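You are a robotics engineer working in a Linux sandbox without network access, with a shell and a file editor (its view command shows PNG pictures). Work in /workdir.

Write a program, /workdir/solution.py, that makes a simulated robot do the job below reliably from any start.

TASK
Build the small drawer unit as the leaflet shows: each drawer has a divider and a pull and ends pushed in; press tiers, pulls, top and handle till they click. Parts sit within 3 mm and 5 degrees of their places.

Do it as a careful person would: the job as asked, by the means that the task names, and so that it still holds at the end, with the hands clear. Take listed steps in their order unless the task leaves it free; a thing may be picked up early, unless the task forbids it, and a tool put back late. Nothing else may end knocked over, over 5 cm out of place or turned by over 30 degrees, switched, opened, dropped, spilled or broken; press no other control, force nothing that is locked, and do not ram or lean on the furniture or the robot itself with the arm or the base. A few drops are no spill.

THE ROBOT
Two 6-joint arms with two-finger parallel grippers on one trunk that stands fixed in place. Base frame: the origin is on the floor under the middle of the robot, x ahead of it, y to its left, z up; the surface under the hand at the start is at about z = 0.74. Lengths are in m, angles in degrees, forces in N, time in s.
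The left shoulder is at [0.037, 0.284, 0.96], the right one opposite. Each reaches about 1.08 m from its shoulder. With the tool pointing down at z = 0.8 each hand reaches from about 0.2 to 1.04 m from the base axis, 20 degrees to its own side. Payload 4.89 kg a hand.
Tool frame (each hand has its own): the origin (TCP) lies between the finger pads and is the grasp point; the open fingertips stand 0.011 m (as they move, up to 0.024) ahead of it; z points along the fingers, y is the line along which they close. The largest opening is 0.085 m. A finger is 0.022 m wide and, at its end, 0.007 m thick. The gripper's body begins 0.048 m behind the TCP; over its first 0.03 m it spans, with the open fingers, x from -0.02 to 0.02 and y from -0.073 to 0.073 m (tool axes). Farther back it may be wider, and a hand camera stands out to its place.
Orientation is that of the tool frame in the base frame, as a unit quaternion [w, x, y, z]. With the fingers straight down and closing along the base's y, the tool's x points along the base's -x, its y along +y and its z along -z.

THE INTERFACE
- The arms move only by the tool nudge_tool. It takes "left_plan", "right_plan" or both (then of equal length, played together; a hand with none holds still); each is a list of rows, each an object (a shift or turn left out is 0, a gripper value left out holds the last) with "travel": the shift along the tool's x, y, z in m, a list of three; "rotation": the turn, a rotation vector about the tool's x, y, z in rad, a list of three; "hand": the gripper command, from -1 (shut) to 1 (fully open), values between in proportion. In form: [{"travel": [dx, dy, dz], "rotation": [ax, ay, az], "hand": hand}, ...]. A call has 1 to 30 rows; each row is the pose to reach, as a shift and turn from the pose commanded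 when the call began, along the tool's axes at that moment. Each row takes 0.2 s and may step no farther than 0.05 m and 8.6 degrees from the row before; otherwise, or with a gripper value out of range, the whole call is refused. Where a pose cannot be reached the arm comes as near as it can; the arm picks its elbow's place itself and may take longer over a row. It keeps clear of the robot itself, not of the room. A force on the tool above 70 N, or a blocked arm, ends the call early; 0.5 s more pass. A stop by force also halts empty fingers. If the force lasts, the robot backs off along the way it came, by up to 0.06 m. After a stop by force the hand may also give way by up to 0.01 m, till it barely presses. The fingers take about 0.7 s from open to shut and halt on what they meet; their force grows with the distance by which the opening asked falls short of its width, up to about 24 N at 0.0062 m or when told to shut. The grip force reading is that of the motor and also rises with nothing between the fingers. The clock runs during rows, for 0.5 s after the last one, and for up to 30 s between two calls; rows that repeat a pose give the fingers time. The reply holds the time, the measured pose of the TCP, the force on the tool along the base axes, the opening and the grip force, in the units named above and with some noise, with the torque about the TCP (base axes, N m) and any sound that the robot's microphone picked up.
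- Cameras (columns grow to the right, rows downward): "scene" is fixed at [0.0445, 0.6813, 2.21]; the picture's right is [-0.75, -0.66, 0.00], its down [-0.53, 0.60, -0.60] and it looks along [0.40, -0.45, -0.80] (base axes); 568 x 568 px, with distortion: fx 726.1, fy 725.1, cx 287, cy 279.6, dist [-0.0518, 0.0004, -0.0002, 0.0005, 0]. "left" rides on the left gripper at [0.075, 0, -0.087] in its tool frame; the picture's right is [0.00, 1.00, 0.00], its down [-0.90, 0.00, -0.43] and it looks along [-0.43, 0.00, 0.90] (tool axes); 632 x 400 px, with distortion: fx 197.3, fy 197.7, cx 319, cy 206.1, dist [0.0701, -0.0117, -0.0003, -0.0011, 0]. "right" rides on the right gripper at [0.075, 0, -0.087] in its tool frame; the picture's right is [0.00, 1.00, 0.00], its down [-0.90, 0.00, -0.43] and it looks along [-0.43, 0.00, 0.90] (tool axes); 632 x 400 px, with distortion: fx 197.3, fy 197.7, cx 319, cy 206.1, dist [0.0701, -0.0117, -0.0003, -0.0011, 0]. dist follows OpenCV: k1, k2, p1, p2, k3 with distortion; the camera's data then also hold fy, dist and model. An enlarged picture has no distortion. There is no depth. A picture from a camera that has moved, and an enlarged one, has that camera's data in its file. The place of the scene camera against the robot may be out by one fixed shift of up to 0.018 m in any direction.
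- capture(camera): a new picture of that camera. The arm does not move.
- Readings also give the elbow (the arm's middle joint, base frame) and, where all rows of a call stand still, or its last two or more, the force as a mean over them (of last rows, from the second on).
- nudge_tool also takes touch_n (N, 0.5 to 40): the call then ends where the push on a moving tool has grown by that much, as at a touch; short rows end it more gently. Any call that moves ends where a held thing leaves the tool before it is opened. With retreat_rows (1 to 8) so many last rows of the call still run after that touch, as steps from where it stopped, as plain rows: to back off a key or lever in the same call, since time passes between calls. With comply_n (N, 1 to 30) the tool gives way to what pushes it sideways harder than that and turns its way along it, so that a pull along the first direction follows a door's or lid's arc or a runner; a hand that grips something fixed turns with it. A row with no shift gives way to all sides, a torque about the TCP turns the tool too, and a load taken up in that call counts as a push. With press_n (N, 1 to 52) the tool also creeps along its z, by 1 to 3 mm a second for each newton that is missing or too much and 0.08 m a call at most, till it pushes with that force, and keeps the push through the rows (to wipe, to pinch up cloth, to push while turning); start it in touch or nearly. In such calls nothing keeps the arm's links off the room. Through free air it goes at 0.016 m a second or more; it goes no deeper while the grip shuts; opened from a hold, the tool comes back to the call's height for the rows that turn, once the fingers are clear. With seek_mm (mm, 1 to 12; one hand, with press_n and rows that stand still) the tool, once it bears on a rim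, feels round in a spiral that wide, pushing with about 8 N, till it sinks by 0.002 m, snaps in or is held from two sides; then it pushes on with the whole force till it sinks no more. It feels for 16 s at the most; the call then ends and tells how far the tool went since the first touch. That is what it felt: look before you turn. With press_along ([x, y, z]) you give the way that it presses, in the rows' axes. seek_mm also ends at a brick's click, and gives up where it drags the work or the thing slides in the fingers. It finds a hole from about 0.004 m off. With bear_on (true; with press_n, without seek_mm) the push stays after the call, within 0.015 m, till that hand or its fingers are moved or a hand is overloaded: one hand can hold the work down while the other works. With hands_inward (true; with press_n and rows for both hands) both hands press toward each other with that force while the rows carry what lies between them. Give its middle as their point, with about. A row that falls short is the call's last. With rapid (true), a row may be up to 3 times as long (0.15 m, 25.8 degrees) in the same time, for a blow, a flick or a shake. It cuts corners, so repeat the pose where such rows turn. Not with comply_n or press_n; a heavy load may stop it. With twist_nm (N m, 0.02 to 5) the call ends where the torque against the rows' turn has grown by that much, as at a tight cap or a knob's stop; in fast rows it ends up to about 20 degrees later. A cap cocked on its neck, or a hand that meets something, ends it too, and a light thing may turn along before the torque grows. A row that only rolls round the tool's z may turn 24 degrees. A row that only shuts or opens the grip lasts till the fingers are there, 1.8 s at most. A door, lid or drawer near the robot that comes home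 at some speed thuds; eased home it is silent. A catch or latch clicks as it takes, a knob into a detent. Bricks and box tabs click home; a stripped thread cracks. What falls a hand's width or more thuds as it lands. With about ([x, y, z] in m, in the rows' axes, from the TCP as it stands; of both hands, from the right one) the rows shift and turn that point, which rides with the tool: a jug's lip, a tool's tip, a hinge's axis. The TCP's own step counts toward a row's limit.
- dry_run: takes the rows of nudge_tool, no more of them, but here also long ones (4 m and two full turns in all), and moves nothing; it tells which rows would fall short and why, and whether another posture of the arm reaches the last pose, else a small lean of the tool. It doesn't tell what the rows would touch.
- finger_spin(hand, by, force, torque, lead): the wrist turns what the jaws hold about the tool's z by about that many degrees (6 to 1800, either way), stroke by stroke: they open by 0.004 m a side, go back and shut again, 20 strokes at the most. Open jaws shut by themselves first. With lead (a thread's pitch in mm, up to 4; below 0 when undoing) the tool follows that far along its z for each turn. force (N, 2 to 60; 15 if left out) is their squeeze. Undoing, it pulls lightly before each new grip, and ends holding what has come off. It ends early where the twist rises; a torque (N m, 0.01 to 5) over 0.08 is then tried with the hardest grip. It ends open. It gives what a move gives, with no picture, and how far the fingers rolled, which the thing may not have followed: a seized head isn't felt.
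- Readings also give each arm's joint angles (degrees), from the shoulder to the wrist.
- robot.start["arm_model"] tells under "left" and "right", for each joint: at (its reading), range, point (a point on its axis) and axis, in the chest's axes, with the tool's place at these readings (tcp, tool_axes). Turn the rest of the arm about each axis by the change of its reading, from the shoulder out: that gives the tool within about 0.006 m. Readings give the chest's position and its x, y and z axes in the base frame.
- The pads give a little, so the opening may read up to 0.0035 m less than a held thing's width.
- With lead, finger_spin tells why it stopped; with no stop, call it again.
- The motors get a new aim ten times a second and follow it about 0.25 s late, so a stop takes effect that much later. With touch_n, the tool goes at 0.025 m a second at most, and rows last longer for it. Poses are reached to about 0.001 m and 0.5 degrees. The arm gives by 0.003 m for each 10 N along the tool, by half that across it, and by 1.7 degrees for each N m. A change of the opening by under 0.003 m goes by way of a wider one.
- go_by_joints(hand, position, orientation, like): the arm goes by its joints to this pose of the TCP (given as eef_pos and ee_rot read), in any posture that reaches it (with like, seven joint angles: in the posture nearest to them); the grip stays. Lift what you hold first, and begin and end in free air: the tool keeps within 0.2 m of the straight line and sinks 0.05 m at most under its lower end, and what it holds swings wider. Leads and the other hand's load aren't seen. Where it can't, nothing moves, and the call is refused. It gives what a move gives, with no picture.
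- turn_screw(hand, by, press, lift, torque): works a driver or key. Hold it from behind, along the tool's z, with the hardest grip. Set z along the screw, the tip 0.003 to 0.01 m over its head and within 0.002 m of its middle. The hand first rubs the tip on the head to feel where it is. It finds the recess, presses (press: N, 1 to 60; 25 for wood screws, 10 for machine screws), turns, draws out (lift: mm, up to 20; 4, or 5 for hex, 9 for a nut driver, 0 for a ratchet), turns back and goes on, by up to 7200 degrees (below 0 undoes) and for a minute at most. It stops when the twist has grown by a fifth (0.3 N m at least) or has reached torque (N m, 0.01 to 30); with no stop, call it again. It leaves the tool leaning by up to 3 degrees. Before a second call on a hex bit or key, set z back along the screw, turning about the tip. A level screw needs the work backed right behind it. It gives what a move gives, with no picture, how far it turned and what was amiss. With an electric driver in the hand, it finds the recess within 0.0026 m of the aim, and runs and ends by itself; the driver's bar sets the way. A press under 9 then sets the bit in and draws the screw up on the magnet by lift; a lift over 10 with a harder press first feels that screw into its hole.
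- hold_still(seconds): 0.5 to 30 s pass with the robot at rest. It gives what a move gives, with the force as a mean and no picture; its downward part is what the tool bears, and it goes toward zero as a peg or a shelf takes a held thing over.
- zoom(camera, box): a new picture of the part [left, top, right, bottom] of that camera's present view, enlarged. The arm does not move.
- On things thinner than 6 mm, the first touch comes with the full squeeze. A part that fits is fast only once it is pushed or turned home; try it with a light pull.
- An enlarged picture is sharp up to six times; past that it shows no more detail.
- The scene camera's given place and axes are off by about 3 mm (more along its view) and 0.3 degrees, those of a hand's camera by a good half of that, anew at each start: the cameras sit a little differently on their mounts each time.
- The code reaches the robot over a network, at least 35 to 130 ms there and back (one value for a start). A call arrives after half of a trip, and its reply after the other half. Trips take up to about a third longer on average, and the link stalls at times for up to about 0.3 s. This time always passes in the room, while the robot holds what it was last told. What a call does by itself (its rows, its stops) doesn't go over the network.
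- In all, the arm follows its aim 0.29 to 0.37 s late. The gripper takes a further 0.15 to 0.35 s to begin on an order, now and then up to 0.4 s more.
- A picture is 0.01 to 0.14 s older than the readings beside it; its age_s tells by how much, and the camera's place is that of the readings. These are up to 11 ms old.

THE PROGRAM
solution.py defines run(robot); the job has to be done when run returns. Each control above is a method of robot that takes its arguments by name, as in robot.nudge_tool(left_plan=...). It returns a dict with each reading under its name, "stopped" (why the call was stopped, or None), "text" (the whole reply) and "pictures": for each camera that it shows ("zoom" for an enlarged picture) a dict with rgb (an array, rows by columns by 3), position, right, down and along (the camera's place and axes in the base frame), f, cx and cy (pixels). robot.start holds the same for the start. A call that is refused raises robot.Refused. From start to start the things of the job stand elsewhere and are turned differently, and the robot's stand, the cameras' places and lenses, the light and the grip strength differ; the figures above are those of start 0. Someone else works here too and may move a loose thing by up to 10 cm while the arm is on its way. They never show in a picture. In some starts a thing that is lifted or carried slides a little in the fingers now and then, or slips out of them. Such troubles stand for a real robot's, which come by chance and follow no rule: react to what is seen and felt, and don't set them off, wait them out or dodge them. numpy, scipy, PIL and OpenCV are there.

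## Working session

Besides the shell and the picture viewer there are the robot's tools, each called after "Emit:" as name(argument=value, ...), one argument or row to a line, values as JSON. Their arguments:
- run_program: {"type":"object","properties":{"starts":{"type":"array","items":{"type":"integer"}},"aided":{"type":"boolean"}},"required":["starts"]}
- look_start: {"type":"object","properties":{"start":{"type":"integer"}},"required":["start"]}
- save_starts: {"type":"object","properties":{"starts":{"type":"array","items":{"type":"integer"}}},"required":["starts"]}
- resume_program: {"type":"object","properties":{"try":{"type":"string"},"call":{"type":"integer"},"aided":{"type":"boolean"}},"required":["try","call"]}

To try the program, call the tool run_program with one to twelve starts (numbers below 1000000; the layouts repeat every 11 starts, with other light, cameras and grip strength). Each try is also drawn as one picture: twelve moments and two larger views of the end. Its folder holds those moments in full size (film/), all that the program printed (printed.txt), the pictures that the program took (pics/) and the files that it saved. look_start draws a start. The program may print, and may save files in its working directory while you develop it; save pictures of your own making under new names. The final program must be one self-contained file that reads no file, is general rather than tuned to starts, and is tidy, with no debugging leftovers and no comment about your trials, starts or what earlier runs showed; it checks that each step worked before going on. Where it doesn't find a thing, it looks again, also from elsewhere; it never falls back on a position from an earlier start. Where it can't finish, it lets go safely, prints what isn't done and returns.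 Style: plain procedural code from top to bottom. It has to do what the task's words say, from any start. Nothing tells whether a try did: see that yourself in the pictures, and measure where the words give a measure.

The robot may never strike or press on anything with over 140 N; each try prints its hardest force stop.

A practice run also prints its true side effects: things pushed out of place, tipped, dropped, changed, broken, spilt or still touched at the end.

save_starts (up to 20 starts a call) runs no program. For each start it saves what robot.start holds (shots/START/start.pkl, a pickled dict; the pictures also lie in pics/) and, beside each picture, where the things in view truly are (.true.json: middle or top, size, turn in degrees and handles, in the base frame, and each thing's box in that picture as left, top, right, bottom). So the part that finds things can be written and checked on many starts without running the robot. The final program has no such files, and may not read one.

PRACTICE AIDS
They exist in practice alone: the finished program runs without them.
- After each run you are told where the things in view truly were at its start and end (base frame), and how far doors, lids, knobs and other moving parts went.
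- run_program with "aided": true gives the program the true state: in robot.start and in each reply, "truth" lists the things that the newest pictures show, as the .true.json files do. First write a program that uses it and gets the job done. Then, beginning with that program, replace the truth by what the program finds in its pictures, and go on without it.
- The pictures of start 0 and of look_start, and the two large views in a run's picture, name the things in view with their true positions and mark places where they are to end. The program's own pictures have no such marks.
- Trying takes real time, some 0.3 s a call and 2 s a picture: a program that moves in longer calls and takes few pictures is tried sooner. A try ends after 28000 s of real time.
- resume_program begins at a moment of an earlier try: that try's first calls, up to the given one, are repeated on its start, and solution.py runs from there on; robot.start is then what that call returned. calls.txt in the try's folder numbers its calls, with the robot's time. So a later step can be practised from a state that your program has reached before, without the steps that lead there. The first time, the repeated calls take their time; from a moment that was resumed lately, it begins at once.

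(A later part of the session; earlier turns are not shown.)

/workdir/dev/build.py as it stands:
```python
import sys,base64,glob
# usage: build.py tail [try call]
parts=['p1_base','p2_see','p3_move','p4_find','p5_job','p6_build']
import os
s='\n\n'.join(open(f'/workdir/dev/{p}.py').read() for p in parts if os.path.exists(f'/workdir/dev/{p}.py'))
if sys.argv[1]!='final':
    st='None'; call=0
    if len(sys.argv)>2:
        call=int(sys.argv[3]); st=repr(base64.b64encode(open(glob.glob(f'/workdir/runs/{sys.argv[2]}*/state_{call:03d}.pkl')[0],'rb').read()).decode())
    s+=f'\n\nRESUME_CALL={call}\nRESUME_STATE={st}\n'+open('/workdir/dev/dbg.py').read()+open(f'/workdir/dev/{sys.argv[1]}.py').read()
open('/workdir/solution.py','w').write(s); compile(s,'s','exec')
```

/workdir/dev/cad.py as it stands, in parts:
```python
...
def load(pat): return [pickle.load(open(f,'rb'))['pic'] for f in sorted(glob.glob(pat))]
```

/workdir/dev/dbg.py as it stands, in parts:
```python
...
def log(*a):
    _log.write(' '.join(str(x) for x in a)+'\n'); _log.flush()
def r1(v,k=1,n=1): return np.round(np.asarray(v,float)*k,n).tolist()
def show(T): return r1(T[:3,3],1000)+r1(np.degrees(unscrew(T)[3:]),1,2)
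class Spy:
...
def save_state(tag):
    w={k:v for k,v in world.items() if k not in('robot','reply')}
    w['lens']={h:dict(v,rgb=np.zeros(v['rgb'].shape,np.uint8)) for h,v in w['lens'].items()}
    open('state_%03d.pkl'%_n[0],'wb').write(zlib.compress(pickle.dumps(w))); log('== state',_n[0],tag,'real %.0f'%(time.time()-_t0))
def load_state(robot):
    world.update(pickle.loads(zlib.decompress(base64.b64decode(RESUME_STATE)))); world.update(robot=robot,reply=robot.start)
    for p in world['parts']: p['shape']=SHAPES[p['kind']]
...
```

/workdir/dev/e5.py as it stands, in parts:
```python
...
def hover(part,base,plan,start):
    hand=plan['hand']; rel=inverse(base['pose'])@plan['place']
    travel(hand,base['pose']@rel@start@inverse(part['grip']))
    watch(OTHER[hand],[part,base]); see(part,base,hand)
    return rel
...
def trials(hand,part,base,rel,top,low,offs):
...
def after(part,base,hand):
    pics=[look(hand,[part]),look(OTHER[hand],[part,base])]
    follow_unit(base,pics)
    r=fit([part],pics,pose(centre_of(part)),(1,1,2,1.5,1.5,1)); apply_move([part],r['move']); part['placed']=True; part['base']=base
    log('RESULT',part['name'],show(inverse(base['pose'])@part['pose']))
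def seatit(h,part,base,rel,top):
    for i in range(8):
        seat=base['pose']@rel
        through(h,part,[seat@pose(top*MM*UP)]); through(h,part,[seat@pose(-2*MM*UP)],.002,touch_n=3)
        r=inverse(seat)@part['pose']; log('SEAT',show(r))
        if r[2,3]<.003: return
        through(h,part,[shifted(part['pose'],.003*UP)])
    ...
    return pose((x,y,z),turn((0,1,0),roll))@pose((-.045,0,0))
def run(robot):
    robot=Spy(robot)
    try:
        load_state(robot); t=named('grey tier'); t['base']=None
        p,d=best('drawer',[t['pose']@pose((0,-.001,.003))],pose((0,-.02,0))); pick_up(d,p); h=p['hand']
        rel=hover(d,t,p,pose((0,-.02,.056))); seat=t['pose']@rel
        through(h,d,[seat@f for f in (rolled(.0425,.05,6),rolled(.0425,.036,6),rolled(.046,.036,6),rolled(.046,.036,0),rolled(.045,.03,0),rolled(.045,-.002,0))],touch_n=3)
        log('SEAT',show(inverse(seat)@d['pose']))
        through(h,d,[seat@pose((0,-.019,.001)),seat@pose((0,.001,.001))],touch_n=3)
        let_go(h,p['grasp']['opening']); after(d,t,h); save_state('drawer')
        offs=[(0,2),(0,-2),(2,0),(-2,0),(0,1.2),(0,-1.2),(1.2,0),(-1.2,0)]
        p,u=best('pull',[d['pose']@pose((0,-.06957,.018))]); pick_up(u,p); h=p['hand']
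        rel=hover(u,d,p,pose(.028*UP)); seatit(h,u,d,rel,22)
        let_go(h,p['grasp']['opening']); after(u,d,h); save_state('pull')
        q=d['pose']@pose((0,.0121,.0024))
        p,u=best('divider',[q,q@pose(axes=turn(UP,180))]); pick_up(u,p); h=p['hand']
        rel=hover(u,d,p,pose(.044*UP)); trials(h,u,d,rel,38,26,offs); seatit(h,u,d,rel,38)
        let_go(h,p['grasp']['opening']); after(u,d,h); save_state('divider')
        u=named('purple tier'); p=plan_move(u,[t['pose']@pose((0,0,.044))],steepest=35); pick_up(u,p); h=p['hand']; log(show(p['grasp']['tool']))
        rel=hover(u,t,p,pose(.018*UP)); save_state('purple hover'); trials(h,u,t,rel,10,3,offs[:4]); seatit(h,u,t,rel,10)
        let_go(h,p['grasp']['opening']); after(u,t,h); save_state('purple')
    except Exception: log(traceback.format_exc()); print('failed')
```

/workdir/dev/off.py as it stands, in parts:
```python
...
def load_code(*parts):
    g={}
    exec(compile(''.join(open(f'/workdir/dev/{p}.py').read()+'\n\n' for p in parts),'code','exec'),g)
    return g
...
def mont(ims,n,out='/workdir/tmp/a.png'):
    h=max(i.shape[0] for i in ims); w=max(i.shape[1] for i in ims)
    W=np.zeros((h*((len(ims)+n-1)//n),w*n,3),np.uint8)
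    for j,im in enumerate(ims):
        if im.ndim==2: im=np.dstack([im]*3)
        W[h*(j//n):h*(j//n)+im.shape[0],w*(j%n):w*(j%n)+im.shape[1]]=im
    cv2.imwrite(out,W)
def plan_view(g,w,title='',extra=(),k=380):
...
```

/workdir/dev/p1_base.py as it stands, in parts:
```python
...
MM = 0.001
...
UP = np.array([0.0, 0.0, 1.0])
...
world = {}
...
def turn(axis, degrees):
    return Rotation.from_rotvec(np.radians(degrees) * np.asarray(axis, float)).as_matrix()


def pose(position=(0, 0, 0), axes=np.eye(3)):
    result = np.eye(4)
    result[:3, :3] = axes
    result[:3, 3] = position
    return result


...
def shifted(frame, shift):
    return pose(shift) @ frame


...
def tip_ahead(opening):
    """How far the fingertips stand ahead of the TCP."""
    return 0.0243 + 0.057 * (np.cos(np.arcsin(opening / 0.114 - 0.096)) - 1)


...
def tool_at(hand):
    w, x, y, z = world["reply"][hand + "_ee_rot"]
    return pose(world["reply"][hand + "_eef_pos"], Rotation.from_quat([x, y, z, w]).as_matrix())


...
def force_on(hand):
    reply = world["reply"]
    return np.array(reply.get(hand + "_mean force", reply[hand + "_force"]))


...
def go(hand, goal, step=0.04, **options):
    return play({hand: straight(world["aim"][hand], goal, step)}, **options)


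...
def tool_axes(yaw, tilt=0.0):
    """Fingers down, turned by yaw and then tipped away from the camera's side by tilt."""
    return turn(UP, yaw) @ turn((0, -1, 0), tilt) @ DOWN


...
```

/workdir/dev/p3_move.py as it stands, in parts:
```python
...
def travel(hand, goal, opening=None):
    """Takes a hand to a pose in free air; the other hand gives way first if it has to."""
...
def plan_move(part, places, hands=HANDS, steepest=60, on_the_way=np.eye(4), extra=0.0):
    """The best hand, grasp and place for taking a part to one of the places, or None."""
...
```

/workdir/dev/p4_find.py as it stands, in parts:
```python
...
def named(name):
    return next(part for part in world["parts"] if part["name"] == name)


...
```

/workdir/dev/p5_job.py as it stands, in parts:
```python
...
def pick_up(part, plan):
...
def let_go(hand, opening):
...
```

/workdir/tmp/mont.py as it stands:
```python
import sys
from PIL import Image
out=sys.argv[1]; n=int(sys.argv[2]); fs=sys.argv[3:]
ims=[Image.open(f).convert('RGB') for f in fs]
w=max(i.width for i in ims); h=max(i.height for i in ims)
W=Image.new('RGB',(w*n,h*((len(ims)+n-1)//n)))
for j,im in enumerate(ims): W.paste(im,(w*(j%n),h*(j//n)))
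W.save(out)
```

```bash
cd /workdir && grep -v "^#\|^  fit" runs/015_start5/log.txt | cut -c1-220; grep "heard" runs/015_start5/log.txt | cut -c1-90,190-260
```

```text
SEAT [0.4, -19.6, 0.2, 0.13, -0.12, -0.11]
RESULT drawer 1 [-0.1, -1.1, 3.0, -0.01, -0.01, -0.07]
== state 49 drawer real 58
SEAT [1.0, 1.1, 1.0, 0.06, -0.36, 0.0]
RESULT pull 1 [-0.3, -69.7, 18.2, -0.16, -0.58, 0.04]
== state 64 pull real 96
TRIAL (0, 2) [2.0, 2.5, 37.3] -> [1.9, 2.7, 33.2, -0.12, -0.02, -0.21] [0.3, -0.2, 1.2]
TRIAL (0, -2) [1.1, -2.2, 37.9] -> [2.2, -1.2, 33.1, -0.12, -0.02, -0.21] [-0.4, -0.4, 0.8]
TRIAL (2, 0) [3.2, 0.1, 38.0] -> [3.0, 0.1, 33.1, -0.12, -0.02, -0.21] [-0.1, 0.0, 0.9]
TRIAL (-2, 0) [-1.3, -0.4, 37.8] -> [-1.1, -0.6, 32.8, -0.2, 0.06, -0.21] [-0.4, 0.7, -0.1]
TRIAL (0, 1.2) [0.9, 0.8, 38.0] -> [0.6, 1.0, 26.2, -0.12, -0.02, -0.21] [-0.4, -0.4, -0.1]
TRIAL (0, -1.2) [1.2, -0.6, 37.8] -> [0.7, -1.1, 25.9, 0.14, -0.05, 0.14] [0.4, -0.1, 0.5]
TRIAL (1.2, 0) [1.4, 0.6, 39.3] -> [2.2, 0.4, 34.1, 0.36, -0.17, -0.04] [-0.6, -0.5, -0.4]
TRIAL (-1.2, 0) [0.1, -0.1, 37.9] -> [-0.9, -0.3, 33.6, 0.28, -0.09, -0.04] [0.0, 0.4, 1.0]
SEAT [1.4, 0.9, 1.0, 0.36, -0.17, -0.04]
RESULT divider 3 [0.6, 12.1, 1.9, 0.42, 0.65, 0.62]
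== state 107 divider real 203
[-47.5, 4.0, 42.2, 127.28, -127.28, -0.0]
== state 116 purple hover real 237
TRIAL (0, 2) [0.3, 2.4, 8.8] -> [-0.3, 3.0, 2.2, -0.02, 0.28, 0.19] [0.7, 0.2, -1.6]
TRIAL (0, -2) [0.6, -0.6, 9.5] -> [0.8, -2.1, 6.2, 0.07, -0.06, -0.14] [0.2, -0.4, 0.4]
TRIAL (2, 0) [2.2, 0.5, 10.7] -> [2.3, 0.3, 6.1, 0.19, -0.06, -0.14] [-0.3, 0.3, 0.7]
TRIAL (-2, 0) [-1.5, 0.4, 9.4] -> [-1.4, 0.2, 2.6, 0.19, -0.06, -0.14] [0.2, -0.2, 0.3]
SEAT [1.0, 0.6, 1.5, 0.02, -0.27, 0.1]
RESULT purple tier [-0.3, 0.0, 45.5, 0.02, 0.03, 0.01]
== state 138 purple real 288
#60 t139.8 r[12] [671.0, -60.6, 789.6] F[-0.4, 0.6, 0.8] o24.4 {'touch_n': 3} STOP:stoppednow  heard: snap
```

```bash
cd /workdir && python - <<'E'
s=open('dev/e5.py').read()
head=s[:s.index('def run(robot)')]
open('dev/e6.py','w').write(head+'''def press(h,part,spot,yaw):
    tool=part['pose']@pose(np.array(spot)*MM+tip_ahead(0)*UP,tool_axes(yaw))
    travel(h,shifted(tool,.06*UP),0); go(h,shifted(tool,.004*UP),.015); c=world['clicks']
    go(h,shifted(tool,-.003*UP),.001,touch_n=2)
    for i in range(24):
        go(h,shifted(world['aim'][h],-.0012*UP)); log('PRESS',r1((tool_at(h)[2,3]-tool[2,3])*1000),r1(force_on(h)),world['clicks']-c)
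        if force_on(h)[2]>35 or (world['clicks']>c and force_on(h)[2]>15): break
    go(h,shifted(tool,.07*UP),.015)
def run(robot):
    robot=Spy(robot)
    try:
        load_state(robot); t=named('grey tier'); u=named('purple tier'); u['base']=t
        press('left',u,(0,0,3),90); u['placed']=False; after(u,t,'left')
        t=u; u=named('top tray'); q=t['pose']@pose((0,0,.044)); p=plan_move(u,[q,q@pose(axes=turn(UP,180))],steepest=35); pick_up(u,p); h=p['hand']; log(show(p['grasp']['tool']))
        rel=hover(u,t,p,pose(.018*UP)); seatit(h,u,t,rel,10)
        let_go(h,p['grasp']['opening']); after(u,t,h); press(h,u,(0,0,3),90); u['placed']=False; after(u,t,h); save_state('tray')
        t=u; u=named('handle'); q=t['pose']@pose((0,0,.0043)); p=plan_move(u,[q,q@pose(axes=turn(UP,180))],steepest=35); pick_up(u,p); h=p['hand']; log(show(p['grasp']['tool']))
        rel=hover(u,t,p,pose(.02*UP)); trials(h,u,t,rel,13,5,[(0,2),(0,-2),(2,0),(-2,0),(0,1.2),(0,-1.2)]); seatit(h,u,t,rel,13)
        let_go(h,p['grasp']['opening']); after(u,t,h); press(h,u,(0,0,40.4),0); u['placed']=False; after(u,t,h); save_state('handle')
    except Exception: log(traceback.format_exc()); print('failed')
''')
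E
python dev/build.py e6 015 138
```

```text
(no output)
```

Emit:
resume_program(
  try="015_start5",
  call=138,
)

```text
start 5: the program ran to its end; ended at 339 s after 63 calls; force stops 0; side effects: none; picture: runs/016_start5/film.png
truly, at the start (base frame, m): grey tier middle [0.701, -0.099, 0.765], turned -75.0 degrees; frosted drawer middle [0.689, -0.264, 0.758], turned -91.0 degrees; drawer divider middle [0.84, 0.255, 0.761], turned -109.0 degrees; frosted drawer middle [0.73, -0.409, 0.758], turned -93.0 degrees; drawer divider middle [0.874, 0.244, 0.761], turned -109.0 degrees; frosted drawer middle [0.922, -0.136, 0.758], turned -104.0 degrees; drawer divider middle [0.907, 0.232, 0.761], turned -109.0 degrees; purple tier middle [0.702, 0.262, 0.765], turned 124.0 degrees; yellow tier middle [0.711, 0.077, 0.765], turned -88.0 degrees; top tray middle [0.917, 0.053, 0.748], turned 27.0 degrees; carry handle middle [0.942, 0.22, 0.767], turned -109.0 degrees; drawer pull middle [0.857, -0.347, 0.749], turned -113.0 degrees; drawer pull middle [0.986, -0.263, 0.749], turned 68.0 degrees; drawer pull middle [0.897, -0.282, 0.749], turned -148.0 degrees; boxwood sprig middle [0.667, 0.387, 0.771], turned -90.0 degrees; boxwood sprig middle [0.721, 0.387, 0.771], turned -90.0 degrees
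truly, at the end (base frame, m): grey tier middle [0.745, -0.062, 0.765], turned -91.0 degrees; frosted drawer middle [0.742, -0.062, 0.761], turned -91.0 degrees; drawer divider middle [0.842, 0.255, 0.761], turned -109.0 degrees; frosted drawer middle [0.73, -0.409, 0.758], turned -93.0 degrees; drawer divider middle [0.875, 0.243, 0.761], turned -109.0 degrees; frosted drawer middle [0.922, -0.136, 0.758], turned -104.0 degrees; drawer divider middle [0.754, -0.062, 0.761], turned -91.0 degrees; purple tier middle [0.745, -0.062, 0.809], turned -91.0 degrees; yellow tier middle [0.711, 0.077, 0.765], turned -88.0 degrees; top tray middle [0.745, -0.062, 0.836], turned 89.0 degrees; carry handle middle [0.943, 0.22, 0.767], turned -109.0 degrees; drawer pull middle [0.673, -0.06, 0.77], turned -91.0 degrees; drawer pull middle [0.986, -0.263, 0.749], turned 68.0 degrees; drawer pull middle [0.897, -0.282, 0.749], turned -148.0 degrees; beech parts holder middle [0.894, 0.237, 0.748], turned -109.0 degrees; leaflet middle [1.136, -0.023, 0.873], turned -89.0 degrees
failed
```

```bash
cd /workdir && grep -v "^#\|^  fit" runs/016_start5/log.txt | cut -c1-220; grep "heard" runs/016_start5/log.txt | cut -c1-90,190-260
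```

```text
PRESS 3.7 [0.0, 0.0, 2.0] 0
PRESS 3.7 [-0.1, 0.1, 3.8] 0
PRESS 3.6 [0.9, -1.8, 7.8] 0
PRESS 3.6 [-2.8, 1.2, 10.3] 0
PRESS 3.6 [1.0, 3.1, 11.9] 0
PRESS 3.6 [1.5, -0.9, 12.2] 0
PRESS 3.5 [-1.3, -0.7, 14.1] 0
PRESS 3.5 [0.8, 0.2, 15.5] 0
PRESS 3.5 [-1.0, 0.9, 19.4] 0
PRESS 3.4 [-4.7, 3.1, 22.7] 0
PRESS 3.4 [-2.7, 3.9, 24.3] 0
PRESS 3.4 [-4.5, 2.9, 26.2] 0
PRESS 3.4 [-2.6, 2.5, 27.0] 0
PRESS 3.4 [-2.6, 2.3, 29.1] 0
PRESS 3.3 [-3.0, 2.6, 30.8] 0
PRESS 3.3 [-3.9, 3.1, 34.5] 0
PRESS 3.3 [-5.9, 6.7, 37.5] 0
RESULT purple tier [-1.7, -1.7, 49.8, -0.03, 0.1, 0.65]
[0.0, 63.5, 29.2, 0.0, 180.0, 0.0]
SEAT [-1.1, 0.7, -0.9, 0.24, 0.04, -0.14]
RESULT top tray [0.0, -0.1, 44.3, -0.1, 0.2, 179.95]
PRESS -0.9 [-0.7, 0.0, 2.6] 0
PRESS -1.0 [-0.3, 0.1, 4.9] 0
PRESS -1.0 [-0.2, 2.8, 7.6] 0
PRESS -1.0 [-1.2, 1.8, 9.8] 0
PRESS -1.1 [-2.2, 2.2, 11.5] 0
PRESS -1.1 [-1.3, -0.8, 14.1] 0
PRESS -1.1 [-1.4, -0.7, 14.5] 0
PRESS -1.2 [-2.0, 0.4, 15.2] 0
PRESS -1.2 [-2.6, 0.7, 18.3] 0
PRESS -1.3 [-3.2, 1.0, 22.2] 0
PRESS -1.3 [-1.3, 1.1, 23.3] 0
PRESS -1.3 [-4.1, 1.2, 27.3] 0
PRESS -1.3 [-4.1, 0.7, 26.3] 0
PRESS -1.4 [-5.1, 2.0, 29.7] 0
PRESS -1.4 [-4.1, 3.0, 32.3] 0
PRESS -1.4 [-3.5, 3.5, 34.5] 0
PRESS -1.4 [-4.3, 2.7, 36.3] 0
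Traceback (most recent call last):
  File "solution.py", line 1320, in run
    let_go(h,p['grasp']['opening']); after(u,t,h); press(h,u,(0,0,3),90); u['placed']=False; after(u,t,h); save_state('tray')
                                                                                             ~~~~~^^^^^^^
  File "solution.py", line 1293, in after
    follow_unit(base,pics)
    ~~~~~~~~~~~^^^^^^^^^^^
  File "solution.py", line 1206, in follow_unit
    apply_move(moved, locate(parts, pictures, 1.2, 1))
                      ~~~~~~^^^^^^^^^^^^^^^^^^^^^^^^^
  File "solution.py", line 1066, in locate
    raise RuntimeError("the %s is not where it was" % parts[-1]["name"])
RuntimeError: the grey tier is not where it was

#199 t339.2 l[8] [742.3, -61.5, 930.7] F[-0.4, 0.0, -0.2] o0.3   heard: snap
```

```bash
cd /workdir && grep -v "^PRESS" runs/016_start5/log.txt | grep -v "l\[1\]" | cut -c1-170; python tmp/mont.py tmp/a.png 1 runs/016_start5/fit001.jpg runs/016_start5/fit002.jpg $(ls runs/016_start5/fit*.jpg | tail -1)
```

```text
#139 t253.0 l[4] [743.2, -60.7, 879.2] F[0.0, -0.1, 0.1] o0.0   
#140 t254.7 l[5] [744.5, -60.2, 822.6] F[0.6, 1.2, -0.3] o0.0   
#141 t257.2 l[8] [744.6, -60.8, 816.9] F[0.5, 0.7, 1.1] o0.0 {'touch_n': 2} STOP:stopped in row 8 (left hand): the force on the tool changed by as much as was asked; the 
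#159 t274.9 l[7] [743.5, -60.5, 882.3] F[0.2, 0.3, 0.0] o0.0   
  fit1 grey tier ['l', 'r'] e0.62 c0.65 [34, 266] [1.0, -1.4, 0.0, 0.0, 0.0, -0.99]
  fit2 purple tier ['l', 'r'] e0.66 c0.93 [452, 547] [-0.7, 0.1, 4.3, 0.07, 0.05, -0.34]
RESULT purple tier [-1.7, -1.7, 49.8, -0.03, 0.1, 0.65]
#162 t280.0 l[10] [886.3, 109.1, 833.2] F[-0.2, -0.1, 0.8] o13.9   
  fit3 top tray ['l'] e0.79 c0.94 [743] [0.4, 0.3, 0.0, 0.0, 0.0, 0.04]
#164 t283.9 l[14] [887.0, 110.0, 769.4] F[0.1, 0.6, -0.2] o13.9 {'touch_n': 5}  
#166 t287.7 l[9] [886.8, 109.8, 835.8] F[-0.5, -0.7, -0.6] o3.0   
[0.0, 63.5, 29.2, 0.0, 180.0, 0.0]
#167 t290.9 r[11] [598.3, -422.2, 1040.3] F[0.6, 0.3, -0.7] o35.4   
#168 t294.4 l[14] [678.5, -62.1, 880.6] F[0.6, -0.2, -1.2] o3.0   
#169 t299.2 r[19] [812.1, -184.7, 992.2] F[0.3, 0.5, -0.9] o35.4   
  fit4 top tray ['l', 'r'] e0.74 c0.71 [450, 603] [0.0, 0.1, 0.5, -0.18, -0.12, 0.18]
  fit5 purple tier+grey tier ['l', 'r'] e0.56 c0.67 [278, 652] [-0.3, -0.2, 0.0, 0.0, 0.0, -0.03]
#172 t301.5 l[4] [679.8, -61.8, 873.1] F[0.7, -0.5, -0.5] o3.0   
#173 t303.7 l[6] [679.9, -63.0, 863.1] F[0.6, -0.1, 0.7] o3.0 {'touch_n': 3} STOP:stopped in row 6 (left hand): the force on the tool changed by as much as was asked; the
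SEAT [-1.1, 0.7, -0.9, 0.24, 0.04, -0.14]
#175 t306.7 l[3] [679.8, -62.5, 885.2] F[0.5, 0.8, 0.1] o14.0   
  fit6 purple tier+grey tier ['l', 'r'] e0.51 c0.61 [396, 382] [-0.5, -1.1, 0.0, 0.0, 0.0, -0.01]
  fit7 top tray ['l', 'r'] e0.72 c0.79 [574, 629] [0.1, -0.0, 1.1, -0.03, -0.11, 0.07]
RESULT top tray [0.0, -0.1, 44.3, -0.1, 0.2, 179.95]
#178 t313.5 l[23] [719.0, -61.9, 908.1] F[-0.1, 0.8, 0.1] o0.3   
#179 t317.4 l[16] [743.0, -61.9, 921.5] F[-0.7, -0.1, -0.1] o0.3   
#180 t319.1 l[5] [743.0, -61.8, 865.0] F[0.4, 0.1, 0.3] o0.3   
#181 t321.2 l[7] [742.8, -62.1, 860.9] F[-0.4, -0.3, 0.2] o0.3 {'touch_n': 2} STOP:stopped in row 7 (left hand): the force on the tool changed by as much as was asked; th
#199 t339.2 l[8] [742.3, -61.5, 930.7] F[-0.4, 0.0, -0.2] o0.3   heard: snap
  fit8 purple tier+grey tier ['l', 'r'] e0.49 c0.48 [134, 493] [1.1, 0.1, 0.0, 0.0, 0.0, -1.51]
  fit9 purple tier+grey tier ['l', 'r'] e0.49 c0.48 [135, 496] [1.1, 0.1, 0.0, 0.0, 0.0, -1.52]
Traceback (most recent call last):
  File "solution.py", line 1320, in run
    let_go(h,p['grasp']['opening']); after(u,t,h); press(h,u,(0,0,3),90); u['placed']=False; after(u,t,h); save_state('tray')
                                                                                             ~~~~~^^^^^^^
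  File "solution.py", line 1293, in after
    follow_unit(base,pics)
    ~~~~~~~~~~~^^^^^^^^^^^
  File "solution.py", line 1206, in follow_unit
    apply_move(moved, locate(parts, pictures, 1.2, 1))
                      ~~~~~~^^^^^^^^^^^^^^^^^^^^^^^^^
  File "solution.py", line 1066, in locate
    raise RuntimeError("the %s is not where it was" % parts[-1]["name"])
RuntimeError: the grey tier is not where it was
```

View /workdir/tmp/a.png

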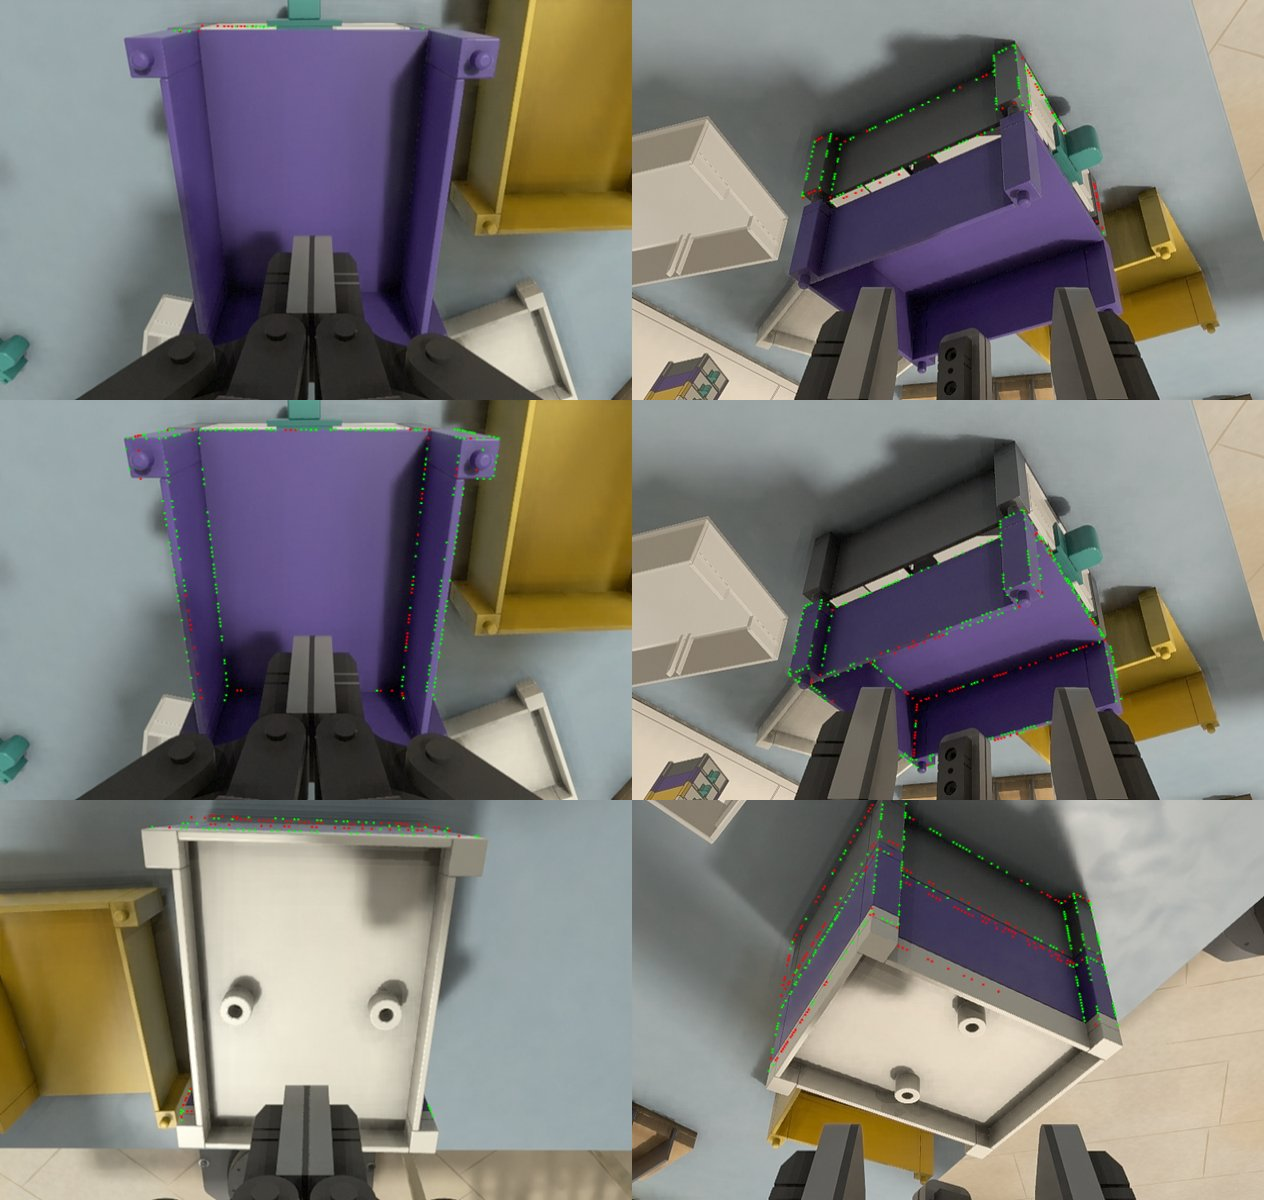

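```bash
cd /workdir && cat > tmp/pv.py <<'E'
import sys; sys.path.insert(0,'dev')
from off import *
g=load_code('p1_base','p2_see','p3_move','p4_find','p5_job'); globals().update(g)
ims=[]
for s in range(11):
    world.clear(); world.update(pickle.load(open(f'tmp/w{s}.pkl','rb')))
    ims.append(plan_view(g,world,str(s),k=380))
mont(ims,3)
E
python tmp/pv.py
```

```text
(no output)
```

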